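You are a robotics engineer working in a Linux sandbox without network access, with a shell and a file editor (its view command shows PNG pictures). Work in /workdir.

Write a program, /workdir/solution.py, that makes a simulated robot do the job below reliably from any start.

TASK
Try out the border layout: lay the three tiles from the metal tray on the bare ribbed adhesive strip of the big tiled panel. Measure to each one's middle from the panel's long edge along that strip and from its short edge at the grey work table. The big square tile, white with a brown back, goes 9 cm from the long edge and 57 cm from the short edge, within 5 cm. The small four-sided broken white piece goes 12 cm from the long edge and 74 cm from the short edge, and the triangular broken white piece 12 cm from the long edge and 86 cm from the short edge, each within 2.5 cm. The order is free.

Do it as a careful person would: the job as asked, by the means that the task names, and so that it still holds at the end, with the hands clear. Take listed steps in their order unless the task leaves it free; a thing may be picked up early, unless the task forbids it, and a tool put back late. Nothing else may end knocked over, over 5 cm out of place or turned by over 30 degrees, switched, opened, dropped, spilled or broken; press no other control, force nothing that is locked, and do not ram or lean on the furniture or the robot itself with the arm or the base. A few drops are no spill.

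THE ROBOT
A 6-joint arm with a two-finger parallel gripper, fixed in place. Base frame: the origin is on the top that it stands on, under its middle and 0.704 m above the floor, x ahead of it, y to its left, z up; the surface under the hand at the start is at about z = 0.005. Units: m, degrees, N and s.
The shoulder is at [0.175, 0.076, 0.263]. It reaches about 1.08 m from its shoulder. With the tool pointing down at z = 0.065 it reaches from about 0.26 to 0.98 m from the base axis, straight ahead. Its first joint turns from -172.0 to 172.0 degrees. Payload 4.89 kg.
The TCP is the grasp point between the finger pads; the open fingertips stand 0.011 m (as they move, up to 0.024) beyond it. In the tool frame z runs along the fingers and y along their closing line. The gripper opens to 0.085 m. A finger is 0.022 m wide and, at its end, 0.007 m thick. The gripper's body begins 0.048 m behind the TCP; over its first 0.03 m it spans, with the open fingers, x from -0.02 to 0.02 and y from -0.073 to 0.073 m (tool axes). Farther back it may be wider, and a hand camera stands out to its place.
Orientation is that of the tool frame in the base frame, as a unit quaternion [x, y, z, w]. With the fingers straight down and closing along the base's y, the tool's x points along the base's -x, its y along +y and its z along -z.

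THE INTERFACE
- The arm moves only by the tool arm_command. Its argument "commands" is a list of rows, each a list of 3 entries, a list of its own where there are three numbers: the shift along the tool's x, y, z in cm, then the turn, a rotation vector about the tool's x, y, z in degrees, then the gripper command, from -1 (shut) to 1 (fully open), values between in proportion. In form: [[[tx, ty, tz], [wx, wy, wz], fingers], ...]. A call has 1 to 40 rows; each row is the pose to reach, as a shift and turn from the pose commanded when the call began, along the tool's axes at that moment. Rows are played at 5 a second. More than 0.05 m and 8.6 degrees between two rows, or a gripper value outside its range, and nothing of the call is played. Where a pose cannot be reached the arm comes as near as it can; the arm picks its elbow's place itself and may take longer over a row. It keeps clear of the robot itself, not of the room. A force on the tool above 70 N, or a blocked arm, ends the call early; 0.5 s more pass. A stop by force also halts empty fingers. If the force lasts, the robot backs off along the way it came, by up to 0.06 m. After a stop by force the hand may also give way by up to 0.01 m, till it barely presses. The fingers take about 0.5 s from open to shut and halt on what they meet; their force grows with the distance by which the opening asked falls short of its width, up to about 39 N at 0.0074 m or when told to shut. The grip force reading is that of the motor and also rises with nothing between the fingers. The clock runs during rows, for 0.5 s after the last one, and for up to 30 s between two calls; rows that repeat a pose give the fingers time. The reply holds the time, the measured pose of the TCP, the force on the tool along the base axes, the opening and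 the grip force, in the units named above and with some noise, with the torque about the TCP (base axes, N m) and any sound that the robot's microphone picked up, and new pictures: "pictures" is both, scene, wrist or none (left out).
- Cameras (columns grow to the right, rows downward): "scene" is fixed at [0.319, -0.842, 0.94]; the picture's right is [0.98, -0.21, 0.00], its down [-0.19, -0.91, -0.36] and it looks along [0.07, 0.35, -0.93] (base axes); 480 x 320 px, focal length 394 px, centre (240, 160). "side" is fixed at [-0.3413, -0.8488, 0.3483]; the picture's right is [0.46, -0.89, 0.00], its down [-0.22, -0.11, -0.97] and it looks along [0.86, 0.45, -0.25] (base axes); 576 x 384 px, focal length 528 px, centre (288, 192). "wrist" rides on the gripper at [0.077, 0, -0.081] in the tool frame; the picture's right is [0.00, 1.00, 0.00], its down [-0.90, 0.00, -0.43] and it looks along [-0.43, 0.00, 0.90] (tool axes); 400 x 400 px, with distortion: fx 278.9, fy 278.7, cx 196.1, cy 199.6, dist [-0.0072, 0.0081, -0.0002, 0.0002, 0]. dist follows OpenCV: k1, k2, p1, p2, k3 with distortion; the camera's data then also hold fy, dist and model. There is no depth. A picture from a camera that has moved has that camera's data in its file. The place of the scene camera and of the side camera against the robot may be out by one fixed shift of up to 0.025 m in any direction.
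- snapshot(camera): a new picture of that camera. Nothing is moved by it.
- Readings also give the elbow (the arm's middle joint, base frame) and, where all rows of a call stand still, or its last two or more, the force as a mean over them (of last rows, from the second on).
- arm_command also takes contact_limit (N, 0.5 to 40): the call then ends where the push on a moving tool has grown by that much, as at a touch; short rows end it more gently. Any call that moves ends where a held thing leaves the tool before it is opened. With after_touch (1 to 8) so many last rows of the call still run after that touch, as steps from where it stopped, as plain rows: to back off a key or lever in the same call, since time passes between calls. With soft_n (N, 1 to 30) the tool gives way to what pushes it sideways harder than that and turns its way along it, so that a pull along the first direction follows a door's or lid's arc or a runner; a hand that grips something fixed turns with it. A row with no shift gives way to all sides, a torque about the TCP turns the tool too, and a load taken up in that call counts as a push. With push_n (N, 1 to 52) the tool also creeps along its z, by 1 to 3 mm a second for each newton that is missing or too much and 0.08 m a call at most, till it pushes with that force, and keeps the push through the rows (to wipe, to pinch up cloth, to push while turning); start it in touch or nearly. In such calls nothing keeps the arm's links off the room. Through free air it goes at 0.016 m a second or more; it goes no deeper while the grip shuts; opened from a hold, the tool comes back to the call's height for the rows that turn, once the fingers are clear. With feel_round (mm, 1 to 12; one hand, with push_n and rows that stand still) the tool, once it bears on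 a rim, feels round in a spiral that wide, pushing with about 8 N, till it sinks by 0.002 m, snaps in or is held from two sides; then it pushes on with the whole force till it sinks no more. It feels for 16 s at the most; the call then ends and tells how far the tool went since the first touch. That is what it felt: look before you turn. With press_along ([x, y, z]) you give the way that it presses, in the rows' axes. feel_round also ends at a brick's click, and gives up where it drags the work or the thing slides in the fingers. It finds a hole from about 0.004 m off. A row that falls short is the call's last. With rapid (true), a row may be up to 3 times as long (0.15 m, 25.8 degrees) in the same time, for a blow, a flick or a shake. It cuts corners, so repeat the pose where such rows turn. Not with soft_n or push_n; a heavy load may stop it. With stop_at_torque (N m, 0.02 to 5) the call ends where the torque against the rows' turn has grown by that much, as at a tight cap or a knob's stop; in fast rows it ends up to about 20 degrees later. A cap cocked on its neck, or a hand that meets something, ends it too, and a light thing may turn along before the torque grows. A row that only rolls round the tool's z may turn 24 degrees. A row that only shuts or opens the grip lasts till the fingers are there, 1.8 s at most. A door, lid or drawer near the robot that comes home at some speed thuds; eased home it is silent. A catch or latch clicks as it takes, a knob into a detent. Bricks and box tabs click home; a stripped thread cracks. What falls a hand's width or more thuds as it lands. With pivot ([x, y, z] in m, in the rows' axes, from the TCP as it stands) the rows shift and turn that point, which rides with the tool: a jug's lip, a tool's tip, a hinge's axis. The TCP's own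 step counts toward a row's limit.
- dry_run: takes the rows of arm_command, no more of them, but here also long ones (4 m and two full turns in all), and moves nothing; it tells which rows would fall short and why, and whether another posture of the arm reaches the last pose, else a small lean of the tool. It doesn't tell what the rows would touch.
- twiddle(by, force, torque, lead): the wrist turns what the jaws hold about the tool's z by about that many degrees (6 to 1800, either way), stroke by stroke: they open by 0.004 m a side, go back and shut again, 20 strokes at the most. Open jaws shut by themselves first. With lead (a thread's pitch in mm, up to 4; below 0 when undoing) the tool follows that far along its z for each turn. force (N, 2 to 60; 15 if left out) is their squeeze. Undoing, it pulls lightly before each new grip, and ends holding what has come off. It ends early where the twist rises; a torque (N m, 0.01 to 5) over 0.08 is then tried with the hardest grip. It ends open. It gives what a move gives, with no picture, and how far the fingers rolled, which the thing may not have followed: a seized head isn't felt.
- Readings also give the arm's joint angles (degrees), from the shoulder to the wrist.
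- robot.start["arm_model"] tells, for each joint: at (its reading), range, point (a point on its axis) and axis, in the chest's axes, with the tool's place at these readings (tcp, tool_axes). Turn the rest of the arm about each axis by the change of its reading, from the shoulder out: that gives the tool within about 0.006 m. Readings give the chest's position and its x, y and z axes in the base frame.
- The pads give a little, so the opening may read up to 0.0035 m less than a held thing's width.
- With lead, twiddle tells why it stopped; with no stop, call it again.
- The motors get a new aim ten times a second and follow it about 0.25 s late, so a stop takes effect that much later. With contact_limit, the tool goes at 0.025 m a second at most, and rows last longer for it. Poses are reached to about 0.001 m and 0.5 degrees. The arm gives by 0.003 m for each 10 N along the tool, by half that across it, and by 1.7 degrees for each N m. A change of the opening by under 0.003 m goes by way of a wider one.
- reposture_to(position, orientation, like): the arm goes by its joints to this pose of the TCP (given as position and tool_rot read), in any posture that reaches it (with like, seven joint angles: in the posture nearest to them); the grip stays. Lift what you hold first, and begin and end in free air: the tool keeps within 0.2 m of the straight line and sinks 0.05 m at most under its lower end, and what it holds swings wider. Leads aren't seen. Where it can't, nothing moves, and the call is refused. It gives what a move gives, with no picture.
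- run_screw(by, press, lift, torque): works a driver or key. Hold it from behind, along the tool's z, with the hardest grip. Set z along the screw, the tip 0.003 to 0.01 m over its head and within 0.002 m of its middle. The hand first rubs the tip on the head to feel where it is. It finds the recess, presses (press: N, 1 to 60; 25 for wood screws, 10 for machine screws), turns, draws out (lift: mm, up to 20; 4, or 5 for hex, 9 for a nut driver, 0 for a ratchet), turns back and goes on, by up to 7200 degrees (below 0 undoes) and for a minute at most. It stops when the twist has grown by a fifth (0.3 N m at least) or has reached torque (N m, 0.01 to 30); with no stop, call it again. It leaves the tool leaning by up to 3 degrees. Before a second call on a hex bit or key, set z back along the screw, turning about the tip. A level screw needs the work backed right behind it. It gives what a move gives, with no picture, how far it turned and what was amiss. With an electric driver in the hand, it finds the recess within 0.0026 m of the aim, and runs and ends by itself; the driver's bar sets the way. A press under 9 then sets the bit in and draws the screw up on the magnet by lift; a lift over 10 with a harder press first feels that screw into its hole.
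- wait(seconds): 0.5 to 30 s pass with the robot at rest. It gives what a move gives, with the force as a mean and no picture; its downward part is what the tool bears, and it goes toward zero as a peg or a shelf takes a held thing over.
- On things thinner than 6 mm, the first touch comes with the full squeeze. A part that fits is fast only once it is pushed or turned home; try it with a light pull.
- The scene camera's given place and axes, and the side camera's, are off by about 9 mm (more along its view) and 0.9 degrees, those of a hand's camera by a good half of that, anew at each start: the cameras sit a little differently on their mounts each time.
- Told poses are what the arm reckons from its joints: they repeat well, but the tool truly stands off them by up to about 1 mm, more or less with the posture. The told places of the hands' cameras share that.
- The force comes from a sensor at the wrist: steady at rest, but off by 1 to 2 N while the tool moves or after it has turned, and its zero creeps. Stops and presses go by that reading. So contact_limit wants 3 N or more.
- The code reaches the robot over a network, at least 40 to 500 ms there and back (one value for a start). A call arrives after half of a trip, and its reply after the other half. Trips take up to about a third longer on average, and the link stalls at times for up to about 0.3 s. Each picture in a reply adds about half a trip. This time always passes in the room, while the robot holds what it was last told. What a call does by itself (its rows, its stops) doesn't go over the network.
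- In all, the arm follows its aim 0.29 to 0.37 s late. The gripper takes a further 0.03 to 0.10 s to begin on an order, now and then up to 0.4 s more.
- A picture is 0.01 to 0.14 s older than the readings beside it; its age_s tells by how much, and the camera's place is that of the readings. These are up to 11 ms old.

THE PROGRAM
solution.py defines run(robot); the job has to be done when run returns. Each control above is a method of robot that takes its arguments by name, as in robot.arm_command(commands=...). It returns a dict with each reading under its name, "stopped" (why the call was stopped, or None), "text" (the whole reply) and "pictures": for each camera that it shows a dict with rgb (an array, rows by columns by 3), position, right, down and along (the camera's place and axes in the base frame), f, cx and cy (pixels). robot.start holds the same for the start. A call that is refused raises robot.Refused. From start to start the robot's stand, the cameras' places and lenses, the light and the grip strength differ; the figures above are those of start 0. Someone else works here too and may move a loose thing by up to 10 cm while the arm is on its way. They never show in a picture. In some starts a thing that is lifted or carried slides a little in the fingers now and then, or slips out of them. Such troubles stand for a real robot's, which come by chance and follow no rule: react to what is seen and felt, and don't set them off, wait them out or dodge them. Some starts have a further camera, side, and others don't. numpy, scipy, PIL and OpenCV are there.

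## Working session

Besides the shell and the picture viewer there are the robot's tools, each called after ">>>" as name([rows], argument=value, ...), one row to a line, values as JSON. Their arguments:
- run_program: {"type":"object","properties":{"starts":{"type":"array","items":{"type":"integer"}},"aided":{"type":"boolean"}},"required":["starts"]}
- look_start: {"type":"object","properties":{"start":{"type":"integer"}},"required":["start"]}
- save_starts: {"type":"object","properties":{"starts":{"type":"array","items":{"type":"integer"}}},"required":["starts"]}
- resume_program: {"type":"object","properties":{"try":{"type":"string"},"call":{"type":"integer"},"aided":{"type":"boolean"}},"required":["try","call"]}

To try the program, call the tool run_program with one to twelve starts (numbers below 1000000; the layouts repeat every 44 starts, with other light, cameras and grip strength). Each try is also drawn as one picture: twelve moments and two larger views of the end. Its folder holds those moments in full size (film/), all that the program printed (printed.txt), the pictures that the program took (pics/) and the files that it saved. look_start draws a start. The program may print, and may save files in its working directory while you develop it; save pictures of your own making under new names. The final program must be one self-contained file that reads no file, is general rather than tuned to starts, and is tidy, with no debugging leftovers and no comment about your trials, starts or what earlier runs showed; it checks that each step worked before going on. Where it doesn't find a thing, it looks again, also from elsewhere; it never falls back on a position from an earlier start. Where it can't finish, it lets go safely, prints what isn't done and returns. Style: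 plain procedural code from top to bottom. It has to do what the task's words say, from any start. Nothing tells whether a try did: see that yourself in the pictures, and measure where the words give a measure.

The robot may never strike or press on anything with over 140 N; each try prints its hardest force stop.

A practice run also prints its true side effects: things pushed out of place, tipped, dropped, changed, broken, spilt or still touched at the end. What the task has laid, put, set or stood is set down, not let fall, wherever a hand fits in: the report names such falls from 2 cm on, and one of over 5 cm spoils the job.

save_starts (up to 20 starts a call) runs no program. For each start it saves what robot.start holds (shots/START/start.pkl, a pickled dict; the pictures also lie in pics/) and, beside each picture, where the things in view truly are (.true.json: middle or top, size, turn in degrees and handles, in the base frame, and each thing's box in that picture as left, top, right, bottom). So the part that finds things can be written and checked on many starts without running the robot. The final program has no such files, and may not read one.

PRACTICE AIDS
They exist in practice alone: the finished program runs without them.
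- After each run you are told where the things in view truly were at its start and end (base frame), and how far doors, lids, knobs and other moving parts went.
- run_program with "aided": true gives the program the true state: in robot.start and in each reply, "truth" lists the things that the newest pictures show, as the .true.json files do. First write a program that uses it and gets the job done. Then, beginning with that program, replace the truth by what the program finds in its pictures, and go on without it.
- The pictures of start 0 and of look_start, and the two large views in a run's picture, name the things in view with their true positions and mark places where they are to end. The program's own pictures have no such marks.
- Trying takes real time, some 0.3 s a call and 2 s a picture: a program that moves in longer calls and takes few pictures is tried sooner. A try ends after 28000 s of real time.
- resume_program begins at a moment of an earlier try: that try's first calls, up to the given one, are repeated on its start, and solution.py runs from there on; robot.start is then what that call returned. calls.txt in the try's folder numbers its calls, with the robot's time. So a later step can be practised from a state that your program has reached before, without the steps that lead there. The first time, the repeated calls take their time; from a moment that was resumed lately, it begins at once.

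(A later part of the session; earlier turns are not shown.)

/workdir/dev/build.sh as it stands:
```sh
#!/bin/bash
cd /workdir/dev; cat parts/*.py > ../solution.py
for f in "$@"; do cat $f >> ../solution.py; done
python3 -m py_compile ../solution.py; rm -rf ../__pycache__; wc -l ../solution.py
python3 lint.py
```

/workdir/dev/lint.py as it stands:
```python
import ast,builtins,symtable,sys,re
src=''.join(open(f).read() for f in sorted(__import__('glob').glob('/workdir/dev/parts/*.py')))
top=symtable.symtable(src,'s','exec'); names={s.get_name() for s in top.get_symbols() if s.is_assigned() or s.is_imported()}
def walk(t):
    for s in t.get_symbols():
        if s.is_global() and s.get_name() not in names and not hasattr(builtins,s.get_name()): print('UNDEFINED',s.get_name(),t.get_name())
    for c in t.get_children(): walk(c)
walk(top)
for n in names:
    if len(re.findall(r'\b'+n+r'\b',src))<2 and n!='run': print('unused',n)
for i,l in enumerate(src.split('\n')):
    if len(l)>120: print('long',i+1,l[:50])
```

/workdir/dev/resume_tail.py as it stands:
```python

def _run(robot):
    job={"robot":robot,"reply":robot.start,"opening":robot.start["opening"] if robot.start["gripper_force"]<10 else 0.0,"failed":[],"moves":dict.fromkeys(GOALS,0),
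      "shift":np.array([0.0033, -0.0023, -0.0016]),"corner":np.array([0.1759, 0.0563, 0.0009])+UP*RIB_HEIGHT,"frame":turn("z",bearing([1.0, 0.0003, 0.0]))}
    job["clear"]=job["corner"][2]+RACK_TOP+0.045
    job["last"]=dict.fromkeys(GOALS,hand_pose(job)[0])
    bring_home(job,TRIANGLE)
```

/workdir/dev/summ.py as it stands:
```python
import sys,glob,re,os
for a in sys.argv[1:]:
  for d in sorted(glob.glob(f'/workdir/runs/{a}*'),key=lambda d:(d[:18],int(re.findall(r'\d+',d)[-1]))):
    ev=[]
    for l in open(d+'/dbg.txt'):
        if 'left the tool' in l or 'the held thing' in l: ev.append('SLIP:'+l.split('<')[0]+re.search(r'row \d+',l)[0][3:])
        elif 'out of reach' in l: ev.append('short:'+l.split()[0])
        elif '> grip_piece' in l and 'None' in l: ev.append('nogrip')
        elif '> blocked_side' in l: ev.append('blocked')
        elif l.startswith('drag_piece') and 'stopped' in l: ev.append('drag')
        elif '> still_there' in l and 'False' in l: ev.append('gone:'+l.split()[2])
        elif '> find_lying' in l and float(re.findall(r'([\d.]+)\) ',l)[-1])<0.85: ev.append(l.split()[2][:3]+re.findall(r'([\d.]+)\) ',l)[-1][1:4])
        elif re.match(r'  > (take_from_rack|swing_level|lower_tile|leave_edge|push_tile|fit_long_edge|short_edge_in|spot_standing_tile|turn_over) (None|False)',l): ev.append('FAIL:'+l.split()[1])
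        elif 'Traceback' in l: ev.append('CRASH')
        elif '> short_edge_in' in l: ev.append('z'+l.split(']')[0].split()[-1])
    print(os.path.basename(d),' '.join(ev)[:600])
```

>>> run_program(starts=[0,1,2,3,4,5,6,7], aided=true)

```text
start 0: the program ran to its end; ended at 409 s after 205 calls; force stops 0; side effects: square was dropped, not set down; picture: runs/016_start0/film.png
truly, at the start (base frame, m): square white tile middle [0.58, -0.675, 0.124], turned -99.0 degrees; third border spot on the panel top [0.286, -0.506, 0.005], turned -180.0 degrees; broken tile piece middle [0.587, -0.545, 0.02], turned 180.0 degrees; tiled panel middle [1.023, -1.172, -0.007], turned -180.0 degrees; broken tile piece middle [0.495, -0.533, 0.02], turned 180.0 degrees; tile behind the corner tile middle [0.541, -0.304, 0.008], turned -180.0 degrees; white tile middle [0.541, -0.506, 0.008], turned -180.0 degrees; front right corner tile middle [0.541, -0.102, 0.008], turned -180.0 degrees; side tray middle [0.58, -0.65, 0.04], turned -90.0 degrees; white tile middle [0.541, -0.709, 0.008], turned 180.0 degrees
truly, at the end (base frame, m): square white tile middle [0.343, -0.75, 0.013], turned -85.0 degrees; third border spot on the panel top [0.286, -0.506, 0.005], turned -180.0 degrees; broken tile piece middle [0.587, -0.545, 0.02], turned -180.0 degrees; tiled panel middle [1.023, -1.172, -0.007], turned -180.0 degrees; broken tile piece middle [0.495, -0.533, 0.02], turned -180.0 degrees; white tile middle [0.541, -0.506, 0.008], turned -180.0 degrees; white tile middle [0.541, -0.709, 0.008], turned 180.0 degrees
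Not done: the square tile does not lie at its place.

start 1: the program ran to its end; ended at 343 s after 240 calls; force stops 0; side effects: square was dropped, not set down; square white tile was let fall 14 cm into its place; picture: runs/016_start1/film.png
truly, at the start (base frame, m): square white tile middle [0.53, -0.775, 0.124], turned -99.0 degrees; third border spot on the panel top [0.236, -0.606, 0.005], turned 180.0 degrees; broken tile piece middle [0.537, -0.645, 0.02], turned 180.0 degrees; tiled panel middle [0.972, -1.272, -0.007], turned 180.0 degrees; broken tile piece middle [0.445, -0.633, 0.02], turned 180.0 degrees
truly, at the end (base frame, m): square white tile middle [0.276, -0.845, 0.013], turned -96.0 degrees; third border spot on the panel top [0.236, -0.606, 0.005], turned 180.0 degrees; broken tile piece middle [0.537, -0.645, 0.02], turned 180.0 degrees; tiled panel middle [0.972, -1.272, -0.007], turned 180.0 degrees; broken tile piece middle [0.445, -0.633, 0.02], turned 180.0 degrees; white tile middle [0.491, -0.607, 0.008], turned 180.0 degrees; white tile middle [0.491, -0.809, 0.008], turned 180.0 degrees
Not done: the square tile does not lie at its place.

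start 2: the program ran to its end; ended at 448 s after 220 calls; force stops 0; side effects: square was dropped, not set down; square white tile was let fall 13 cm into its place; picture: runs/016_start2/film.png
truly, at the start (base frame, m): square white tile middle [0.53, -0.725, 0.124], turned -99.0 degrees; third border spot on the panel top [0.236, -0.556, 0.005], turned 180.0 degrees; broken tile piece middle [0.537, -0.595, 0.02], turned 180.0 degrees; tiled panel middle [0.972, -1.222, -0.007], turned 180.0 degrees; broken tile piece middle [0.445, -0.583, 0.02], turned 180.0 degrees
truly, at the end (base frame, m): square white tile middle [0.236, -0.747, 0.008], turned -93.0 degrees; third border spot on the panel top [0.236, -0.556, 0.005], turned 180.0 degrees; broken tile piece middle [0.537, -0.595, 0.02], turned 180.0 degrees; tiled panel middle [0.972, -1.222, -0.007], turned 180.0 degrees; broken tile piece middle [0.445, -0.583, 0.02], turned 180.0 degrees; white tile middle [0.491, -0.556, 0.008], turned 179.0 degrees
Not done: the square tile does not lie at its place.

start 3: the program ran to its end; ended at 102 s after 40 calls; force stops 0; side effects: none; picture: runs/016_start3/film.png
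truly, at the start (base frame, m): square white tile middle [0.58, -0.675, 0.124], turned -99.0 degrees; third border spot on the panel top [0.286, -0.506, 0.005], turned -180.0 degrees; broken tile piece middle [0.587, -0.545, 0.02], turned 180.0 degrees; tiled panel middle [1.023, -1.172, -0.007], turned -180.0 degrees; broken tile piece middle [0.495, -0.533, 0.02], turned 180.0 degrees
truly, at the end (base frame, m): square white tile middle [0.259, -0.514, 0.008], turned -177.0 degrees; third border spot on the panel top [0.286, -0.506, 0.005], turned -180.0 degrees; broken tile piece middle [0.587, -0.545, 0.02], turned 180.0 degrees; tiled panel middle [1.023, -1.172, -0.007], turned -180.0 degrees; broken tile piece middle [0.495, -0.533, 0.02], turned 180.0 degrees; white tile middle [0.541, -0.506, 0.008], turned -180.0 degrees; white tile middle [0.541, -0.709, 0.008], turned 180.0 degrees

start 4: the program ran to its end; ended at 117 s after 54 calls; force stops 0; side effects: none; picture: runs/016_start4/film.png
truly, at the start (base frame, m): square white tile middle [0.53, -0.775, 0.124], turned -99.0 degrees; third border spot on the panel top [0.236, -0.606, 0.005], turned 180.0 degrees; broken tile piece middle [0.537, -0.645, 0.02], turned 180.0 degrees; tiled panel middle [0.972, -1.272, -0.007], turned 180.0 degrees; broken tile piece middle [0.445, -0.633, 0.02], turned 180.0 degrees
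truly, at the end (base frame, m): square white tile middle [0.216, -0.621, 0.008], turned -176.0 degrees; third border spot on the panel top [0.236, -0.606, 0.005], turned 180.0 degrees; broken tile piece middle [0.537, -0.645, 0.02], turned 180.0 degrees; tiled panel middle [0.972, -1.272, -0.007], turned 180.0 degrees; broken tile piece middle [0.445, -0.633, 0.02], turned 180.0 degrees; white tile middle [0.491, -0.607, 0.008], turned 180.0 degrees

start 5: the program ran to its end; ended at 109 s after 52 calls; force stops 0; side effects: none; picture: runs/016_start5/film.png
truly, at the start (base frame, m): square white tile middle [0.53, -0.725, 0.124], turned -99.0 degrees; third border spot on the panel top [0.236, -0.556, 0.005], turned -180.0 degrees; broken tile piece middle [0.537, -0.595, 0.02], turned 180.0 degrees; tiled panel middle [0.973, -1.222, -0.007], turned -180.0 degrees; broken tile piece middle [0.445, -0.583, 0.02], turned 180.0 degrees; tile behind the corner tile middle [0.491, -0.354, 0.008], turned -180.0 degrees; front right corner tile middle [0.491, -0.152, 0.008], turned -180.0 degrees; white tile middle [0.491, -0.556, 0.008], turned -180.0 degrees
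truly, at the end (base frame, m): square white tile middle [0.216, -0.561, 0.008], turned -177.0 degrees; third border spot on the panel top [0.236, -0.556, 0.005], turned -180.0 degrees; broken tile piece middle [0.538, -0.595, 0.02], turned -180.0 degrees; tiled panel middle [0.973, -1.222, -0.007], turned -180.0 degrees; broken tile piece middle [0.445, -0.583, 0.02], turned -180.0 degrees; white tile middle [0.491, -0.556, 0.008], turned -180.0 degrees

start 6: the program ran to its end; ended at 112 s after 53 calls; force stops 0; side effects: none; picture: runs/016_start6/film.png
truly, at the start (base frame, m): square white tile middle [0.58, -0.675, 0.124], turned -99.0 degrees; third border spot on the panel top [0.286, -0.506, 0.005], turned 180.0 degrees; broken tile piece middle [0.587, -0.545, 0.02], turned 180.0 degrees; tiled panel middle [1.022, -1.172, -0.007], turned 180.0 degrees; broken tile piece middle [0.495, -0.533, 0.02], turned 180.0 degrees
truly, at the end (base frame, m): square white tile middle [0.265, -0.511, 0.008], turned -178.0 degrees; third border spot on the panel top [0.286, -0.506, 0.005], turned 180.0 degrees; broken tile piece middle [0.587, -0.545, 0.02], turned 180.0 degrees; tiled panel middle [1.022, -1.172, -0.007], turned 180.0 degrees; broken tile piece middle [0.495, -0.533, 0.02], turned 180.0 degrees; white tile middle [0.541, -0.507, 0.008], turned 180.0 degrees; white tile middle [0.541, -0.709, 0.008], turned 180.0 degrees

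start 7: the program ran to its end; ended at 137 s after 70 calls; force stops 0; side effects: none; picture: runs/016_start7/film.png
truly, at the start (base frame, m): square white tile middle [0.53, -0.775, 0.124], turned -99.0 degrees; third border spot on the panel top [0.236, -0.606, 0.005], turned -180.0 degrees; broken tile piece middle [0.537, -0.645, 0.02], turned 180.0 degrees; tiled panel middle [0.973, -1.272, -0.007], turned -180.0 degrees; broken tile piece middle [0.445, -0.633, 0.02], turned 180.0 degrees; tile behind the corner tile middle [0.491, -0.404, 0.008], turned -180.0 degrees; white tile middle [0.491, -0.606, 0.008], turned -180.0 degrees; front right corner tile middle [0.491, -0.202, 0.008], turned -180.0 degrees
truly, at the end (base frame, m): square white tile middle [0.214, -0.61, 0.008], turned -179.0 degrees; third border spot on the panel top [0.236, -0.606, 0.005], turned -180.0 degrees; broken tile piece middle [0.538, -0.645, 0.02], turned -180.0 degrees; tiled panel middle [0.973, -1.272, -0.007], turned -180.0 degrees; broken tile piece middle [0.445, -0.633, 0.02], turned -180.0 degrees; white tile middle [0.491, -0.606, 0.008], turned -180.0 degrees; white tile middle [0.491, -0.809, 0.008], turned 180.0 degrees
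```

```bash
cd /workdir/dev; python3 summ.py 016
```

```text
016_start0 z-0.0008 FAIL:spot_standing_tile FAIL:spot_standing_tile FAIL:spot_standing_tile FAIL:spot_standing_tile FAIL:push_tile FAIL:push_tile FAIL:push_tile FAIL:push_tile FAIL:push_tile FAIL:push_tile FAIL:push_tile FAIL:push_tile FAIL:push_tile FAIL:push_tile FAIL:push_tile FAIL:push_tile
016_start1 z0.0004 FAIL:spot_standing_tile FAIL:spot_standing_tile FAIL:spot_standing_tile FAIL:spot_standing_tile FAIL:push_tile FAIL:push_tile FAIL:push_tile FAIL:push_tile FAIL:push_tile FAIL:push_tile FAIL:push_tile FAIL:push_tile FAIL:push_tile FAIL:push_tile FAIL:push_tile FAIL:push_tile
016_start2 z0.0005 FAIL:spot_standing_tile FAIL:spot_standing_tile FAIL:spot_standing_tile FAIL:spot_standing_tile FAIL:push_tile FAIL:push_tile FAIL:push_tile FAIL:push_tile FAIL:push_tile FAIL:push_tile FAIL:push_tile FAIL:push_tile FAIL:push_tile FAIL:push_tile FAIL:push_tile
016_start3 z0.
016_start4 z0.0002
016_start5 z0.0001
016_start6 z-0.0012
016_start7 z0.0002
```

View /workdir/runs/016_start2/film.png

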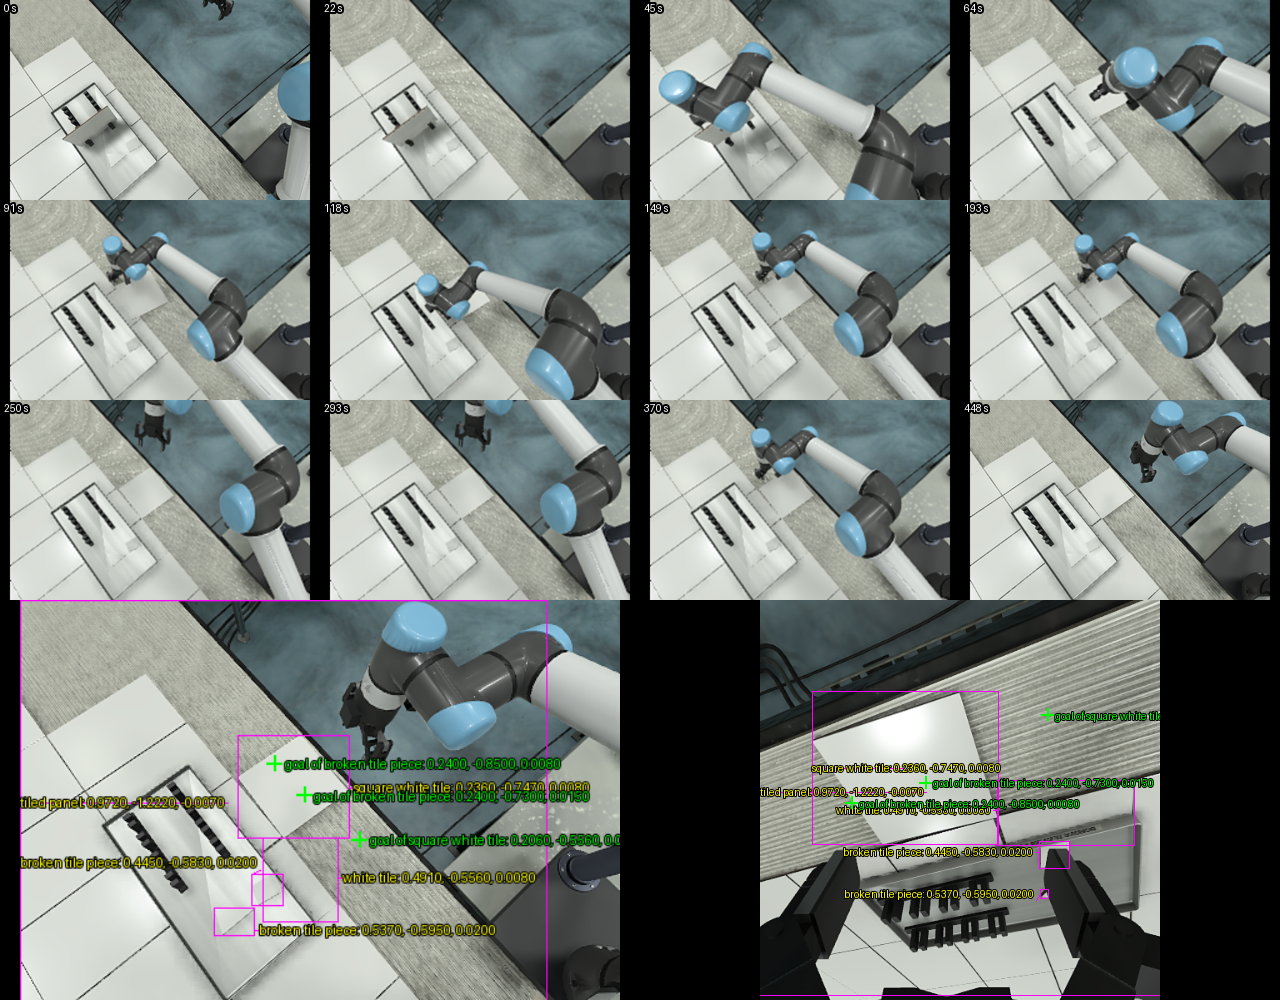

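```bash
cd /workdir/runs; for s in 0 1 2; do echo == $s; grep -n -B7 -m2 "> push_tile" 016_start$s/dbg.txt | cut -c1-230; done
```

```text
== 0
31-  > find_lying square tile (([ 0.3428 -0.7511  0.0126],R[x94.7 z2.8]),0.9328) 3.9s
32-view_from<look_for_lying 92.8 [0.2412, -0.8221, 0.2234] F [-2.2, -0.6, 1.1] T [0.03, -0.25, -0.01] open 0.0853 0.1 [-92, 65, 0, 20, 71, 71, -130]   pic14
33-view_from<look_for_lying 100.1 [0.4313, -0.6632, 0.2257] F [4.3, 1.0, -5.3] T [-0.23, 0.8, -0.28] open 0.0853 0.0 [-64, 40, 0, 74, 121, 112, 70]   pic15
34-  > find_lying square tile (([ 0.3413 -0.7509  0.0122],R[x-85.5 z0.0]),0.9350) 0.3s
35-push_tile<align_square_tile 106.3 [0.4687, -0.7511, 0.0455] F [0.1, -0.8, 0.7] T [0.1, 0.02, -0.01] open 0.0853 0.1 [-70, 65, 0, 49, 114, 90, -71]   
36-push_tile<align_square_tile 107.6 [0.4681, -0.7513, 0.045] F [0.3, -0.1, 0.7] T [0.03, 0.01, 0.01] open 0.0853 0.0 [-71, 65, 0, 49, 114, 90, -71] stopped in row 3: the force on the tool changed by  
37-push_tile<align_square_tile 108.7 [0.4684, -0.7513, 0.0459] F [-0.3, 0.4, -0.7] T [-0.05, -0.04, 0.02] open 0.0853 0.0 [-71, 65, 0, 49, 114, 90, -71]   
38:  > push_tile False 0.0s
39-rise<bring_home 110.4 [0.4686, -0.7514, 0.1122] F [0.1, 0.1, -1.1] T [-0.02, 0.01, 0.0] open 0.0853 0.0 [-71, 60, 0, 47, 108, 90, -71]   
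40-view_from<look_for_lying 114.0 [0.2394, -0.8233, 0.2256] F [-2.5, 0.0, -0.1] T [-0.02, -0.35, -0.05] open 0.0853 0.1 [-92, 66, 0, 18, 70, 72, -130]   pic16
41-view_from<look_for_lying 121.3 [0.4296, -0.6621, 0.2239] F [4.0, 1.4, -5.4] T [-0.28, 0.77, -0.24] open 0.0853 0.1 [-64, 39, 0, 75, 122, 112, 70]   pic17
42-  > find_lying square tile (([ 0.3413 -0.7511  0.0118],R[x-85.5 z0.0]),0.9350) 0.3s
43-push_tile<align_square_tile 127.4 [0.4678, -0.7518, 0.0449] F [-0.3, 0.0, 1.5] T [0.02, -0.06, 0.02] open 0.0853 0.1 [-70, 65, 0, 48, 113, 90, -71]   
44-push_tile<align_square_tile 128.7 [0.4678, -0.7518, 0.0449] F [0.3, -0.3, 1.0] T [-0.01, 0.03, 0.02] open 0.0853 1.1 [-70, 65, 0, 48, 113, 90, -71] stopped in row 3: the force on the tool changed by  
45-push_tile<align_square_tile 129.8 [0.4676, -0.7518, 0.046] F [-0.5, -0.6, -0.7] T [0.08, -0.08, 0.01] open 0.0853 0.0 [-70, 65, 0, 48, 113, 90, -71]   
46:  > push_tile False 0.0s
== 1
36-   dry reachable<look_for_lying would fall short: row 16 (row 16: joint 3 at its end (1 is at the shoulder); short by 0.005 m and 2.0 degrees; no clear posture reaches the last pose 
37-view_from<look_for_lying 80.0 [0.1527, -0.8237, 0.2245] F [1.6, 1.3, -0.4] T [-0.15, 0.19, -0.12] open 0.0853 0.0 [-100, 48, 0, 57, 105, 66, -89]   pic14
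38-view_from<look_for_lying 85.5 [0.3648, -0.7585, 0.2247] F [3.9, -2.3, -4.8] T [0.03, 0.75, -0.13] open 0.0853 0.1 [-71, 46, 0, 63, 120, 111, 62]   pic15
39-  > find_lying square tile (([ 0.2753 -0.8466  0.0104],R[x-96.6 z0.0]),0.9350) 0.3s
40-push_tile<align_square_tile 91.3 [0.4014, -0.8463, 0.045] F [-0.4, -0.2, 4.8] T [0.03, -0.02, 0.01] open 0.0856 0.5 [-76, 78, 0, 21, 99, 90, -76]   
41-push_tile<align_square_tile 92.4 [0.4014, -0.8466, 0.0453] F [-0.3, 0.8, 1.4] T [-0.06, -0.01, -0.01] open 0.0853 0.5 [-76, 78, 0, 20, 99, 90, -76] stopped in row 3: the force on the tool changed by  
42-push_tile<align_square_tile 93.3 [0.4016, -0.8465, 0.0464] F [-0.2, 0.3, -0.2] T [-0.04, -0.02, 0.0] open 0.0853 0.0 [-76, 78, 0, 20, 98, 90, -76]   
43:  > push_tile False 0.0s
--
46-   dry reachable<look_for_lying would fall short: row 14 (row 14: joint 3 at its end (1 is at the shoulder); short by 0.011 m and 1.0 degrees; no clear posture reaches the last pose 
47-view_from<look_for_lying 97.9 [0.1521, -0.8247, 0.2248] F [1.0, 1.9, -0.7] T [-0.23, 0.09, -0.17] open 0.0853 0.0 [-100, 48, 0, 56, 105, 66, -90]   pic16
48-view_from<look_for_lying 103.4 [0.3637, -0.7587, 0.2261] F [3.8, -1.3, -5.1] T [-0.12, 0.75, -0.11] open 0.0853 0.0 [-71, 46, 0, 63, 120, 111, 62]   pic17
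49-  > find_lying square tile (([ 0.2755 -0.8468  0.0109],R[x-96.7 z0.0]),0.9350) 0.3s
50-push_tile<align_square_tile 109.1 [0.4026, -0.8473, 0.045] F [-0.8, 0.2, 3.7] T [0.05, -0.05, 0.01] open 0.0856 1.2 [-76, 79, 0, 20, 99, 90, -76]   
51-push_tile<align_square_tile 110.1 [0.4026, -0.8475, 0.0452] F [-0.2, 1.2, 1.9] T [-0.12, -0.02, -0.01] open 0.0853 0.1 [-76, 79, 0, 20, 99, 90, -76] stopped in row 3: the force on the tool changed by  
52-push_tile<align_square_tile 111.1 [0.4024, -0.8466, 0.0463] F [0.1, 0.1, -0.3] T [-0.02, 0.02, -0.01] open 0.0853 0.0 [-76, 78, 0, 20, 99, 90, -76]   
53:  > push_tile False 0.0s
== 2
31-view_from<look_for_lying 83.3 [0.3419, -0.5946, 0.2262] F [-6.2, -2.1, -7.7] T [-0.17, -0.4, 0.08] open 0.0851 0.0 [-69, 26, 0, 96, 132, 111, 64]   pic13
32-  > find_lying square tile (([ 0.2613 -0.7533  0.0121],R[x-101.8 z0.0]),0.9349) 0.3s
33-push_tile<align_square_tile 87.3 [0.2742, -0.8848, 0.0446] F [-5.4, -2.2, -7.1] T [0.18, -0.68, -0.07] open 0.0851 0.1 [-85, 77, 0, 23, 100, 90, 17]   
34-push_tile<align_square_tile 90.5 [0.2743, -0.8854, 0.0155] F [-0.3, -0.1, 0.4] T [0.03, -0.08, 0.03] open 0.0851 0.6 [-85, 80, 0, 23, 102, 90, 17] stopped in row 11: the force on the tool changed b  
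35-push_tile<align_square_tile 91.7 [0.2745, -0.8853, 0.0164] F [-0.5, -0.5, 0.5] T [0.08, -0.07, 0.0] open 0.0851 0.0 [-85, 80, 0, 22, 102, 90, 17]   
36-push_tile<align_square_tile 95.8 [0.2907, -0.8586, 0.0191] F [-0.1, -1.5, -0.6] T [0.08, 0.01, -0.08] open 0.0851 0.0 [-84, 73, 0, 36, 110, 90, 12] stopped in row 17: the force on the tool changed b  
37-push_tile<align_square_tile 97.0 [0.2908, -0.8664, 0.019] F [-0.8, 0.9, 0.0] T [-0.08, 0.04, 0.04] open 0.0851 0.2 [-84, 75, 0, 33, 108, 90, 12]   
38:  > push_tile False 0.0s
--
41-view_from<look_for_lying 112.0 [0.3495, -0.6652, 0.2263] F [-0.8, -0.5, -1.6] T [-0.06, 0.0, 0.0] open 0.0851 0.0 [-70, 34, 0, 84, 129, 111, 63]   pic15
42-  > find_lying square tile (([ 0.2604 -0.7434  0.0128],R[x83.6 z0.0]),0.9337) 0.3s
43-push_tile<align_square_tile 117.9 [0.3872, -0.7432, 0.0447] F [5.4, 1.9, 6.6] T [-0.19, 0.71, 0.09] open 0.0851 0.0 [-76, 59, 0, 61, 119, 90, -76]   
44-push_tile<align_square_tile 120.7 [0.3868, -0.7435, 0.0227] F [-0.3, -1.4, 0.4] T [0.19, -0.02, -0.01] open 0.0851 0.0 [-76, 60, 0, 62, 122, 90, -76] stopped in row 10: the force on the tool changed b  
45-push_tile<align_square_tile 121.8 [0.3872, -0.7427, 0.0239] F [0.0, 0.0, -0.1] T [-0.01, 0.0, -0.02] open 0.0851 0.1 [-76, 60, 0, 62, 122, 90, -76]   
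46-push_tile<align_square_tile 127.2 [0.3227, -0.7445, 0.0239] F [-0.3, -0.4, -0.2] T [0.06, -0.04, 0.02] open 0.0851 0.0 [-80, 57, 0, 68, 126, 90, -81]   
47-push_tile<align_square_tile 128.6 [0.3303, -0.7436, 0.0239] F [0.1, 0.3, -0.2] T [-0.05, 0.03, 0.0] open 0.0851 0.0 [-80, 58, 0, 68, 125, 90, -80]   
48:  > push_tile True 0.0s
```

```bash
cd /workdir/runs; sed -n 49,80p 016_start2/dbg.txt | cut -c1-260; echo; grep -n "push_tile" 016_start[4-7]/dbg.txt | cut -c1-220
```

```text
rise<bring_home 130.4 [0.3304, -0.7447, 0.1134] F [0.4, 0.4, -0.2] T [-0.04, 0.04, 0.0] open 0.0851 0.0 [-80, 51, 0, 66, 117, 90, -80]   
view_from<look_for_lying 133.9 [0.1063, -0.8154, 0.2246] F [3.3, 1.2, 3.1] T [-0.27, 0.55, 0.08] open 0.0851 0.1 [-101, 62, 0, 26, 71, 74, -138]   pic16
view_from<look_for_lying 141.1 [0.2962, -0.6541, 0.2267] F [-5.4, -2.3, -8.5] T [-0.2, -0.25, 0.06] open 0.0851 0.1 [-74, 30, 0, 91, 133, 111, 58]   pic17
  > find_lying square tile (([ 0.2366 -0.747   0.0086],R[x87.7 z0.0]),0.9350) 0.3s
push_tile<align_square_tile 144.6 [0.2368, -0.8738, 0.0408] F [-3.8, -1.5, -6.7] T [0.1, -0.46, -0.06] open 0.0851 0.1 [-87, 72, 0, 34, 106, 90, 3]   
push_tile<align_square_tile 147.8 [0.2366, -0.8739, 0.0151] F [0.8, 0.8, -0.4] T [-0.1, 0.11, 0.02] open 0.0851 0.3 [-87, 74, 0, 34, 108, 90, 3] stopped in row 9: the force on the tool changed by  
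push_tile<align_square_tile 148.7 [0.2364, -0.874, 0.0161] F [0.1, 0.4, -0.5] T [-0.05, 0.02, 0.0] open 0.0851 0.0 [-87, 74, 0, 34, 108, 90, 3]   
push_tile<align_square_tile 150.7 [0.2368, -0.8594, 0.0182] F [0.4, -1.3, 0.6] T [-0.01, 0.02, -0.07] open 0.0851 0.0 [-87, 71, 0, 41, 112, 90, 4] stopped in row 6: the force on the tool changed by  
push_tile<align_square_tile 151.9 [0.2367, -0.8665, 0.0163] F [-0.5, 0.0, -0.3] T [0.0, -0.05, 0.0] open 0.0851 0.1 [-87, 72, 0, 38, 110, 90, 3]   
  > push_tile False 0.0s
rise<bring_home 153.7 [0.2367, -0.8678, 0.113] F [-0.3, 0.2, 0.1] T [-0.03, -0.04, -0.01] open 0.0851 0.1 [-87, 66, 0, 35, 102, 90, 3]   
view_from<look_for_lying 159.5 [0.134, -0.8189, 0.2266] F [7.3, 2.6, 10.2] T [-0.59, 1.34, 0.2] open 0.0851 0.1 [-99, 63, 0, 24, 69, 73, -137]   pic18
view_from<look_for_lying 166.7 [0.3246, -0.6586, 0.2254] F [-1.9, -1.4, -1.5] T [0.07, -0.17, -0.02] open 0.0851 0.0 [-72, 32, 0, 88, 131, 111, 61]   pic19
  > find_lying square tile (([ 0.2364 -0.7471  0.0083],R[x-2.4 z0.0]),0.9418) 0.2s
  > bring_home square tile None 1.2s
view_from<check_border 172.1 [0.1417, -0.6499, 0.2691] F [3.8, 0.2, 5.2] T [0.08, 0.62, 0.0] open 0.0851 0.1 [-99, 22, 0, 91, 115, 79, -79]   pic20
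view_from<look_for_lying 175.8 [0.1347, -0.8183, 0.2265] F [7.5, 2.7, 9.6] T [-0.56, 1.34, 0.21] open 0.0851 0.1 [-99, 62, 0, 26, 71, 73, -136]   pic21
view_from<look_for_lying 183.0 [0.3238, -0.6583, 0.2265] F [-1.2, -0.8, -2.2] T [-0.05, -0.05, 0.0] open 0.0851 0.2 [-72, 32, 0, 88, 132, 110, 60]   pic22
  > find_lying square tile (([ 0.2365 -0.747   0.009 ],R[x87.7 z0.0]),0.9387) 0.3s
push_tile<align_square_tile 186.7 [0.2343, -0.8733, 0.0412] F [-0.9, 0.1, -0.2] T [-0.01, -0.13, 0.01] open 0.0851 0.1 [-87, 72, 0, 34, 106, 90, 3]   
push_tile<align_square_tile 189.5 [0.2363, -0.8734, 0.0152] F [-0.2, -0.1, 3.3] T [-0.07, 0.02, -0.02] open 0.0856 0.3 [-87, 74, 0, 35, 109, 90, 3]   
push_tile<align_square_tile 191.4 [0.2365, -0.8592, 0.0154] F [0.9, -3.5, 1.1] T [0.0, 0.09, -0.41] open 0.0851 0.3 [-87, 71, 0, 41, 113, 90, 4] stopped in row 6: the force on the tool changed by  
push_tile<align_square_tile 192.7 [0.2367, -0.861, 0.0153] F [0.1, -1.0, 3.1] T [0.11, -0.03, -0.05] open 0.0851 0.1 [-87, 72, 0, 40, 111, 90, 3] stopped in row 2: the force on the tool changed by  
  > push_tile False 0.0s
rise<bring_home 194.5 [0.2367, -0.8602, 0.1118] F [0.2, 0.1, -0.1] T [-0.01, 0.03, -0.01] open 0.0851 0.1 [-87, 65, 0, 38, 103, 90, 3]   
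view_from<look_for_lying 200.3 [0.1345, -0.8182, 0.2251] F [7.3, 3.3, 10.4] T [-0.65, 1.35, 0.16] open 0.0851 0.0 [-99, 62, 0, 26, 72, 73, -136]   pic23
view_from<look_for_lying 207.5 [0.3245, -0.659, 0.2261] F [-1.5, 0.5, -1.5] T [-0.18, -0.11, 0.07] open 0.0851 0.2 [-72, 32, 0, 88, 131, 111, 61]   pic24
  > find_lying square tile (([ 0.2365 -0.7473  0.0085],R[x-92.4 z0.0]),0.9403) 0.3s
push_tile<align_square_tile 211.1 [0.2362, -0.8736, 0.0411] F [0.1, -0.1, 0.2] T [0.01, 0.03, -0.01] open 0.0851 0.1 [-87, 72, 0, 34, 106, 90, 3]   
push_tile<align_square_tile 214.2 [0.2364, -0.8742, 0.0155] F [-0.6, 0.4, 1.1] T [-0.06, -0.07, 0.01] open 0.0851 0.8 [-87, 74, 0, 34, 108, 90, 3] stopped in row 10: the force on the tool changed b  
push_tile<align_square_tile 215.3 [0.2371, -0.8732, 0.0163] F [-0.2, 0.4, 0.2] T [-0.07, -0.04, 0.0] open 0.0851 0.2 [-87, 74, 0, 34, 108, 90, 3]   
push_tile<align_square_tile 217.2 [0.2363, -0.8592, 0.0178] F [-0.5, -0.8, 0.7] T [0.05, -0.1, -0.05] open 0.0851 0.5 [-87, 71, 0, 41, 112, 90, 4] stopped in row 6: the force on the tool changed by  

016_start4/dbg.txt:31:push_tile<align_square_tile 92.1 [0.0731, -0.6216, 0.0398] F [-3.3, 0.4, 3.6] T [-0.1, -0.38, -0.09] open 0.0848 0.0 [-101, 39, 0, 103, 142, 90, -101]   
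016_start4/dbg.txt:32:push_tile<align_square_tile 94.8 [0.0722, -0.6211, 0.0139] F [-0.4, 0.4, 0.2] T [-0.06, -0.05, -0.01] open 0.0848 0.0 [-101, 42, 0, 104, 146, 90, -101]   
016_start4/dbg.txt:33:push_tile<align_square_tile 98.0 [0.1024, -0.621, 0.0137] F [-9.9, 1.6, -2.4] T [-0.1, 0.07, 0.46] open 0.0848 0.1 [-99, 42, 0, 103, 146, 90, -99]   
016_start4/dbg.txt:34:push_tile<align_square_tile 99.3 [0.0973, -0.6211, 0.0145] F [0.7, 0.2, -0.1] T [0.0, 0.1, 0.0] open 0.0848 0.1 [-99, 42, 0, 103, 145, 90, -99]   
016_start4/dbg.txt:35:  > push_tile True 0.0s
016_start5/dbg.txt:29:push_tile<align_square_tile 85.9 [0.0726, -0.5602, 0.0402] F [1.8, -0.7, 1.6] T [0.1, 0.21, 0.01] open 0.0853 0.0 [-103, 34, 0, 114, 148, 90, -102]   
016_start5/dbg.txt:30:push_tile<align_square_tile 88.3 [0.0717, -0.5604, 0.0134] F [-0.5, -0.4, -0.7] T [0.05, -0.05, -0.01] open 0.0853 0.1 [-103, 37, 0, 114, 152, 90, -102]   
016_start5/dbg.txt:31:push_tile<align_square_tile 91.6 [0.1035, -0.5605, 0.013] F [-9.6, 1.5, 0.3] T [0.03, 0.02, 0.45] open 0.0853 0.3 [-99, 38, 0, 114, 152, 90, -100]   
016_start5/dbg.txt:32:push_tile<align_square_tile 92.9 [0.0981, -0.5606, 0.013] F [0.4, 0.4, 0.0] T [-0.03, 0.05, -0.02] open 0.0853 0.1 [-100, 38, 0, 114, 152, 90, -100]   
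016_start5/dbg.txt:33:  > push_tile True 0.0s
016_start6/dbg.txt:30:push_tile<align_square_tile 87.3 [0.1133, -0.5114, 0.0381] F [2.5, 0.8, 3.8] T [-0.12, 0.36, -0.11] open 0.0853 0.1 [-99, 31, 0, 122, 152, 90, -100]   
016_start6/dbg.txt:31:push_tile<align_square_tile 89.9 [0.1124, -0.5106, 0.0127] F [0.1, 0.1, -0.1] T [-0.01, 0.02, 0.0] open 0.0853 0.1 [-99, 34, 0, 122, 156, 90, -99]   
016_start6/dbg.txt:32:push_tile<align_square_tile 93.9 [0.1536, -0.5105, 0.0125] F [-8.8, 3.0, 0.1] T [0.0, 0.03, 0.43] open 0.0853 0.7 [-94, 35, 0, 121, 156, 90, -95]   
016_start6/dbg.txt:33:push_tile<align_square_tile 95.0 [0.1479, -0.5116, 0.0125] F [0.3, 0.1, -0.3] T [0.0, 0.06, 0.02] open 0.0853 0.0 [-95, 35, 0, 122, 156, 90, -95]   
016_start6/dbg.txt:34:  > push_tile True 0.0s
016_start7/dbg.txt:44:push_tile<align_square_tile 112.7 [0.0574, -0.6104, 0.0401] F [1.2, 2.9, 3.9] T [-0.52, 0.23, 0.0] open 0.085 0.1 [-103, 38, 0, 105, 143, 90, -103]   
016_start7/dbg.txt:45:push_tile<align_square_tile 115.2 [0.0572, -0.6103, 0.0139] F [-0.7, -0.2, 0.1] T [0.01, -0.12, 0.03] open 0.085 0.0 [-103, 41, 0, 106, 147, 90, -103]   
016_start7/dbg.txt:46:push_tile<align_square_tile 119.5 [0.1034, -0.6105, 0.0138] F [-9.9, 1.8, -0.4] T [-0.14, 0.05, 0.11] open 0.0853 0.2 [-98, 41, 0, 105, 146, 90, -99]   
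016_start7/dbg.txt:47:push_tile<align_square_tile 120.6 [0.0991, -0.6108, 0.0137] F [0.0, -0.2, -0.5] T [0.04, 0.0, -0.01] open 0.085 0.0 [-99, 41, 0, 105, 146, 90, -100]   
016_start7/dbg.txt:48:  > push_tile True 0.0s
```

```bash
cd /workdir/dev; cat mkresume.py; cat ed.py; cat summ.py; grep -n -E " 14[0-9]\.[0-9]" ../runs/016_start2/calls.txt | cut -c1-150
```

```text
import sys,re
txt=open(f'/workdir/runs/{sys.argv[1]}/dbg.txt').read()
g=lambda p:[float(x) for x in re.findall(p,txt)[-1].split()]
shift=g(r'fit_long_edge .*\),\[(.*?)\]'); corner=g(r'short_edge_in \[(.*?)\]'); inw=g(r'fit_long_edge \(\(\[.*?\],\[(.*?)\]')
code='\n'.join('    '+l for l in sys.argv[2].split('\n'))
open('resume_tail.py','w').write(f'''
def _run(robot):
    job={{"robot":robot,"reply":robot.start,"opening":robot.start["opening"] if robot.start["gripper_force"]<10 else 0.0,"failed":[],"moves":dict.fromkeys(GOALS,0),
      "mount":np.array({shift}),"corner":np.array({corner})+UP*RIB_HEIGHT,"frame":turn("z",bearing({inw}))}}
    job["clear"]=job["corner"][2]+RACK_TOP+0.045
    job["last"]=dict.fromkeys(GOALS,hand_pose(job)[0])
{code}
''')
def sub(f,a,b):
    s=open(f).read(); assert s.count(a)==1,(f,a,s.count(a)); open(f,'w').write(s.replace(a,b))
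def between(f,a,b,new):
    s=open(f).read(); i=s.index(a); j=s.index(b,i) if b else len(s); open(f,'w').write(s[:i]+new+s[j:])
H,P,F,M,S,R=['parts/'+n for n in '00_head.py 10_pictures.py 20_find.py 30_move.py 40_steps.py 50_run.py'.split()]
import sys,glob,re,os
for a in sys.argv[1:]:
  for d in sorted(glob.glob(f'/workdir/runs/{a}*'),key=lambda d:(d[:18],int(re.findall(r'\d+',d)[-1]))):
    ev=[]
    for l in open(d+'/dbg.txt'):
        if 'left the tool' in l or 'the held thing' in l: ev.append('SLIP:'+l.split('<')[0]+re.search(r'row \d+',l)[0][3:])
        elif 'out of reach' in l: ev.append('short:'+l.split()[0])
        elif '> grip_piece' in l and 'None' in l: ev.append('nogrip')
        elif '> blocked_side' in l: ev.append('blocked')
        elif l.startswith('drag_piece') and 'stopped' in l: ev.append('drag')
        elif '> still_there' in l and 'False' in l: ev.append('gone:'+l.split()[2])
        elif '> find_lying' in l and float(re.findall(r'([\d.]+)\) ',l)[-1])<0.85: ev.append(l.split()[2][:3]+re.findall(r'([\d.]+)\) ',l)[-1][1:4])
        elif re.match(r'  > (take_from_rack|swing_level|lower_tile|leave_edge|push_tile|fit_long_edge|short_edge_in|spot_standing_tile|turn_over) (None|False)',l): ev.append('FAIL:'+l.split()[1])
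        elif 'Traceback' in l: ev.append('CRASH')
        elif '> short_edge_in' in l: ev.append('z'+l.split(']')[0].split()[-1])
    print(os.path.basename(d),' '.join(ev)[:600])
68:68 141.1 s arm_command
69:69 141.6 s dry_run
70:70 144.6 s arm_command
71:71 147.8 s arm_command
72:72 148.7 s arm_command
```

```bash
cd /workdir/dev; python3 mkresume.py 016_start2 'job["opening"]=FULL_OPENING
shift_by(job, UP*0.0015)
p,r=hand_pose(job)
for d in (0.006,0.009,0.011,0.013,0.015,0.017,0.019,0.022,0.026,0.03):
    move(job,[(p+np.array([0,d,0]),r)],step=0.002,settle=1,pictures="wrist" if d in (0.013,0.03) else "none")'; ./build.sh debug_tail.py resume_tail.py
```

```text
1227 ../solution.py
```

>>> resume_program(try="016_start2", call=72)

```text
start 2: the program ran to its end; ended at 166 s after 11 calls; force stops 0; side effects: square is still touched; square was dropped, not set down; square white tile was let fall 13 cm into its place; picture: runs/017_start2/film.png
truly, at the start (base frame, m): square white tile middle [0.53, -0.725, 0.124], turned -99.0 degrees; third border spot on the panel top [0.236, -0.556, 0.005], turned 180.0 degrees; broken tile piece middle [0.537, -0.595, 0.02], turned 180.0 degrees; tiled panel middle [0.972, -1.222, -0.007], turned 180.0 degrees; broken tile piece middle [0.445, -0.583, 0.02], turned 180.0 degrees
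truly, at the end (base frame, m): square white tile middle [0.223, -0.729, 0.016], turned -102.0 degrees; third border spot on the panel top [0.236, -0.556, 0.005], turned 180.0 degrees; broken tile piece middle [0.537, -0.595, 0.02], turned 180.0 degrees; tiled panel middle [0.972, -1.222, -0.007], turned 180.0 degrees; broken tile piece middle [0.445, -0.583, 0.02], turned 180.0 degrees; white tile middle [0.491, -0.759, 0.008], turned 180.0 degrees; white tile middle [0.491, -0.961, 0.008], turned 180.0 degrees; side tray middle [0.53, -0.7, 0.04], turned -90.0 degrees; white tile middle [0.491, -0.556, 0.008], turned 179.0 degrees; white tile middle [0.491, -1.164, 0.008], turned 180.0 degrees
```

```bash
cd /workdir/runs; d=$(ls -td */ | head -1); echo $d; cut -c1-200 $d/dbg.txt
```

```text
017_start2/
_run 149.7 [0.2365, -0.8739, 0.018] F [0.1, 0.4, -0.3] T [-0.05, 0.02, -0.01] open 0.0851 0.1 [-87, 74, 0, 34, 108, 90, 3]   
_run 151.6 [0.2367, -0.8678, 0.0182] F [-0.1, -0.1, -0.5] T [0.0, -0.05, 0.02] open 0.0851 0.1 [-87, 72, 0, 37, 110, 90, 3]   
_run 153.0 [0.2366, -0.8649, 0.0177] F [0.0, 0.1, 0.0] T [-0.02, 0.01, 0.01] open 0.0851 0.0 [-87, 72, 0, 38, 110, 90, 3]   
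_run 154.4 [0.2362, -0.8627, 0.0176] F [0.0, -0.2, -0.3] T [0.02, 0.03, 0.01] open 0.0851 0.0 [-87, 72, 0, 38, 110, 90, 3]   
_run 155.6 [0.2362, -0.8615, 0.0189] F [0.2, 0.3, 0.2] T [-0.05, 0.03, 0.01] open 0.0851 0.1 [-87, 71, 0, 40, 111, 90, 3]   pic0
_run 157.1 [0.2365, -0.8597, 0.0186] F [1.2, -4.0, 0.5] T [0.04, 0.02, -0.18] open 0.0851 0.3 [-87, 71, 0, 40, 111, 90, 3]   
_run 158.5 [0.2364, -0.8593, 0.0184] F [0.9, -13.7, -1.5] T [-0.11, 0.04, -0.64] open 0.0851 0.2 [-87, 71, 0, 41, 112, 90, 4]   
_run 160.1 [0.2366, -0.8589, 0.0183] F [3.5, -26.0, -3.0] T [-0.34, 0.13, -1.25] open 0.0851 0.5 [-87, 70, 0, 42, 113, 90, 4]   
_run 161.9 [0.2332, -0.8573, 0.0197] F [-0.7, -48.1, -7.7] T [-0.56, 0.31, -2.2] open 0.0845 0.1 [-87, 70, 0, 43, 114, 90, 4]   
_run 164.2 [0.2291, -0.8479, 0.0218] F [-19.9, -44.0, 1.1] T [0.17, -0.23, -0.81] open 0.0816 0.0 [-88, 69, 0, 44, 112, 90, 0]   
_run 166.2 [0.2326, -0.8473, 0.0202] F [-26.1, -56.6, 1.7] T [0.43, -0.26, -0.93] open 0.0803 0.1 [-88, 69, 0, 45, 113, 90, 2]   pic1
```

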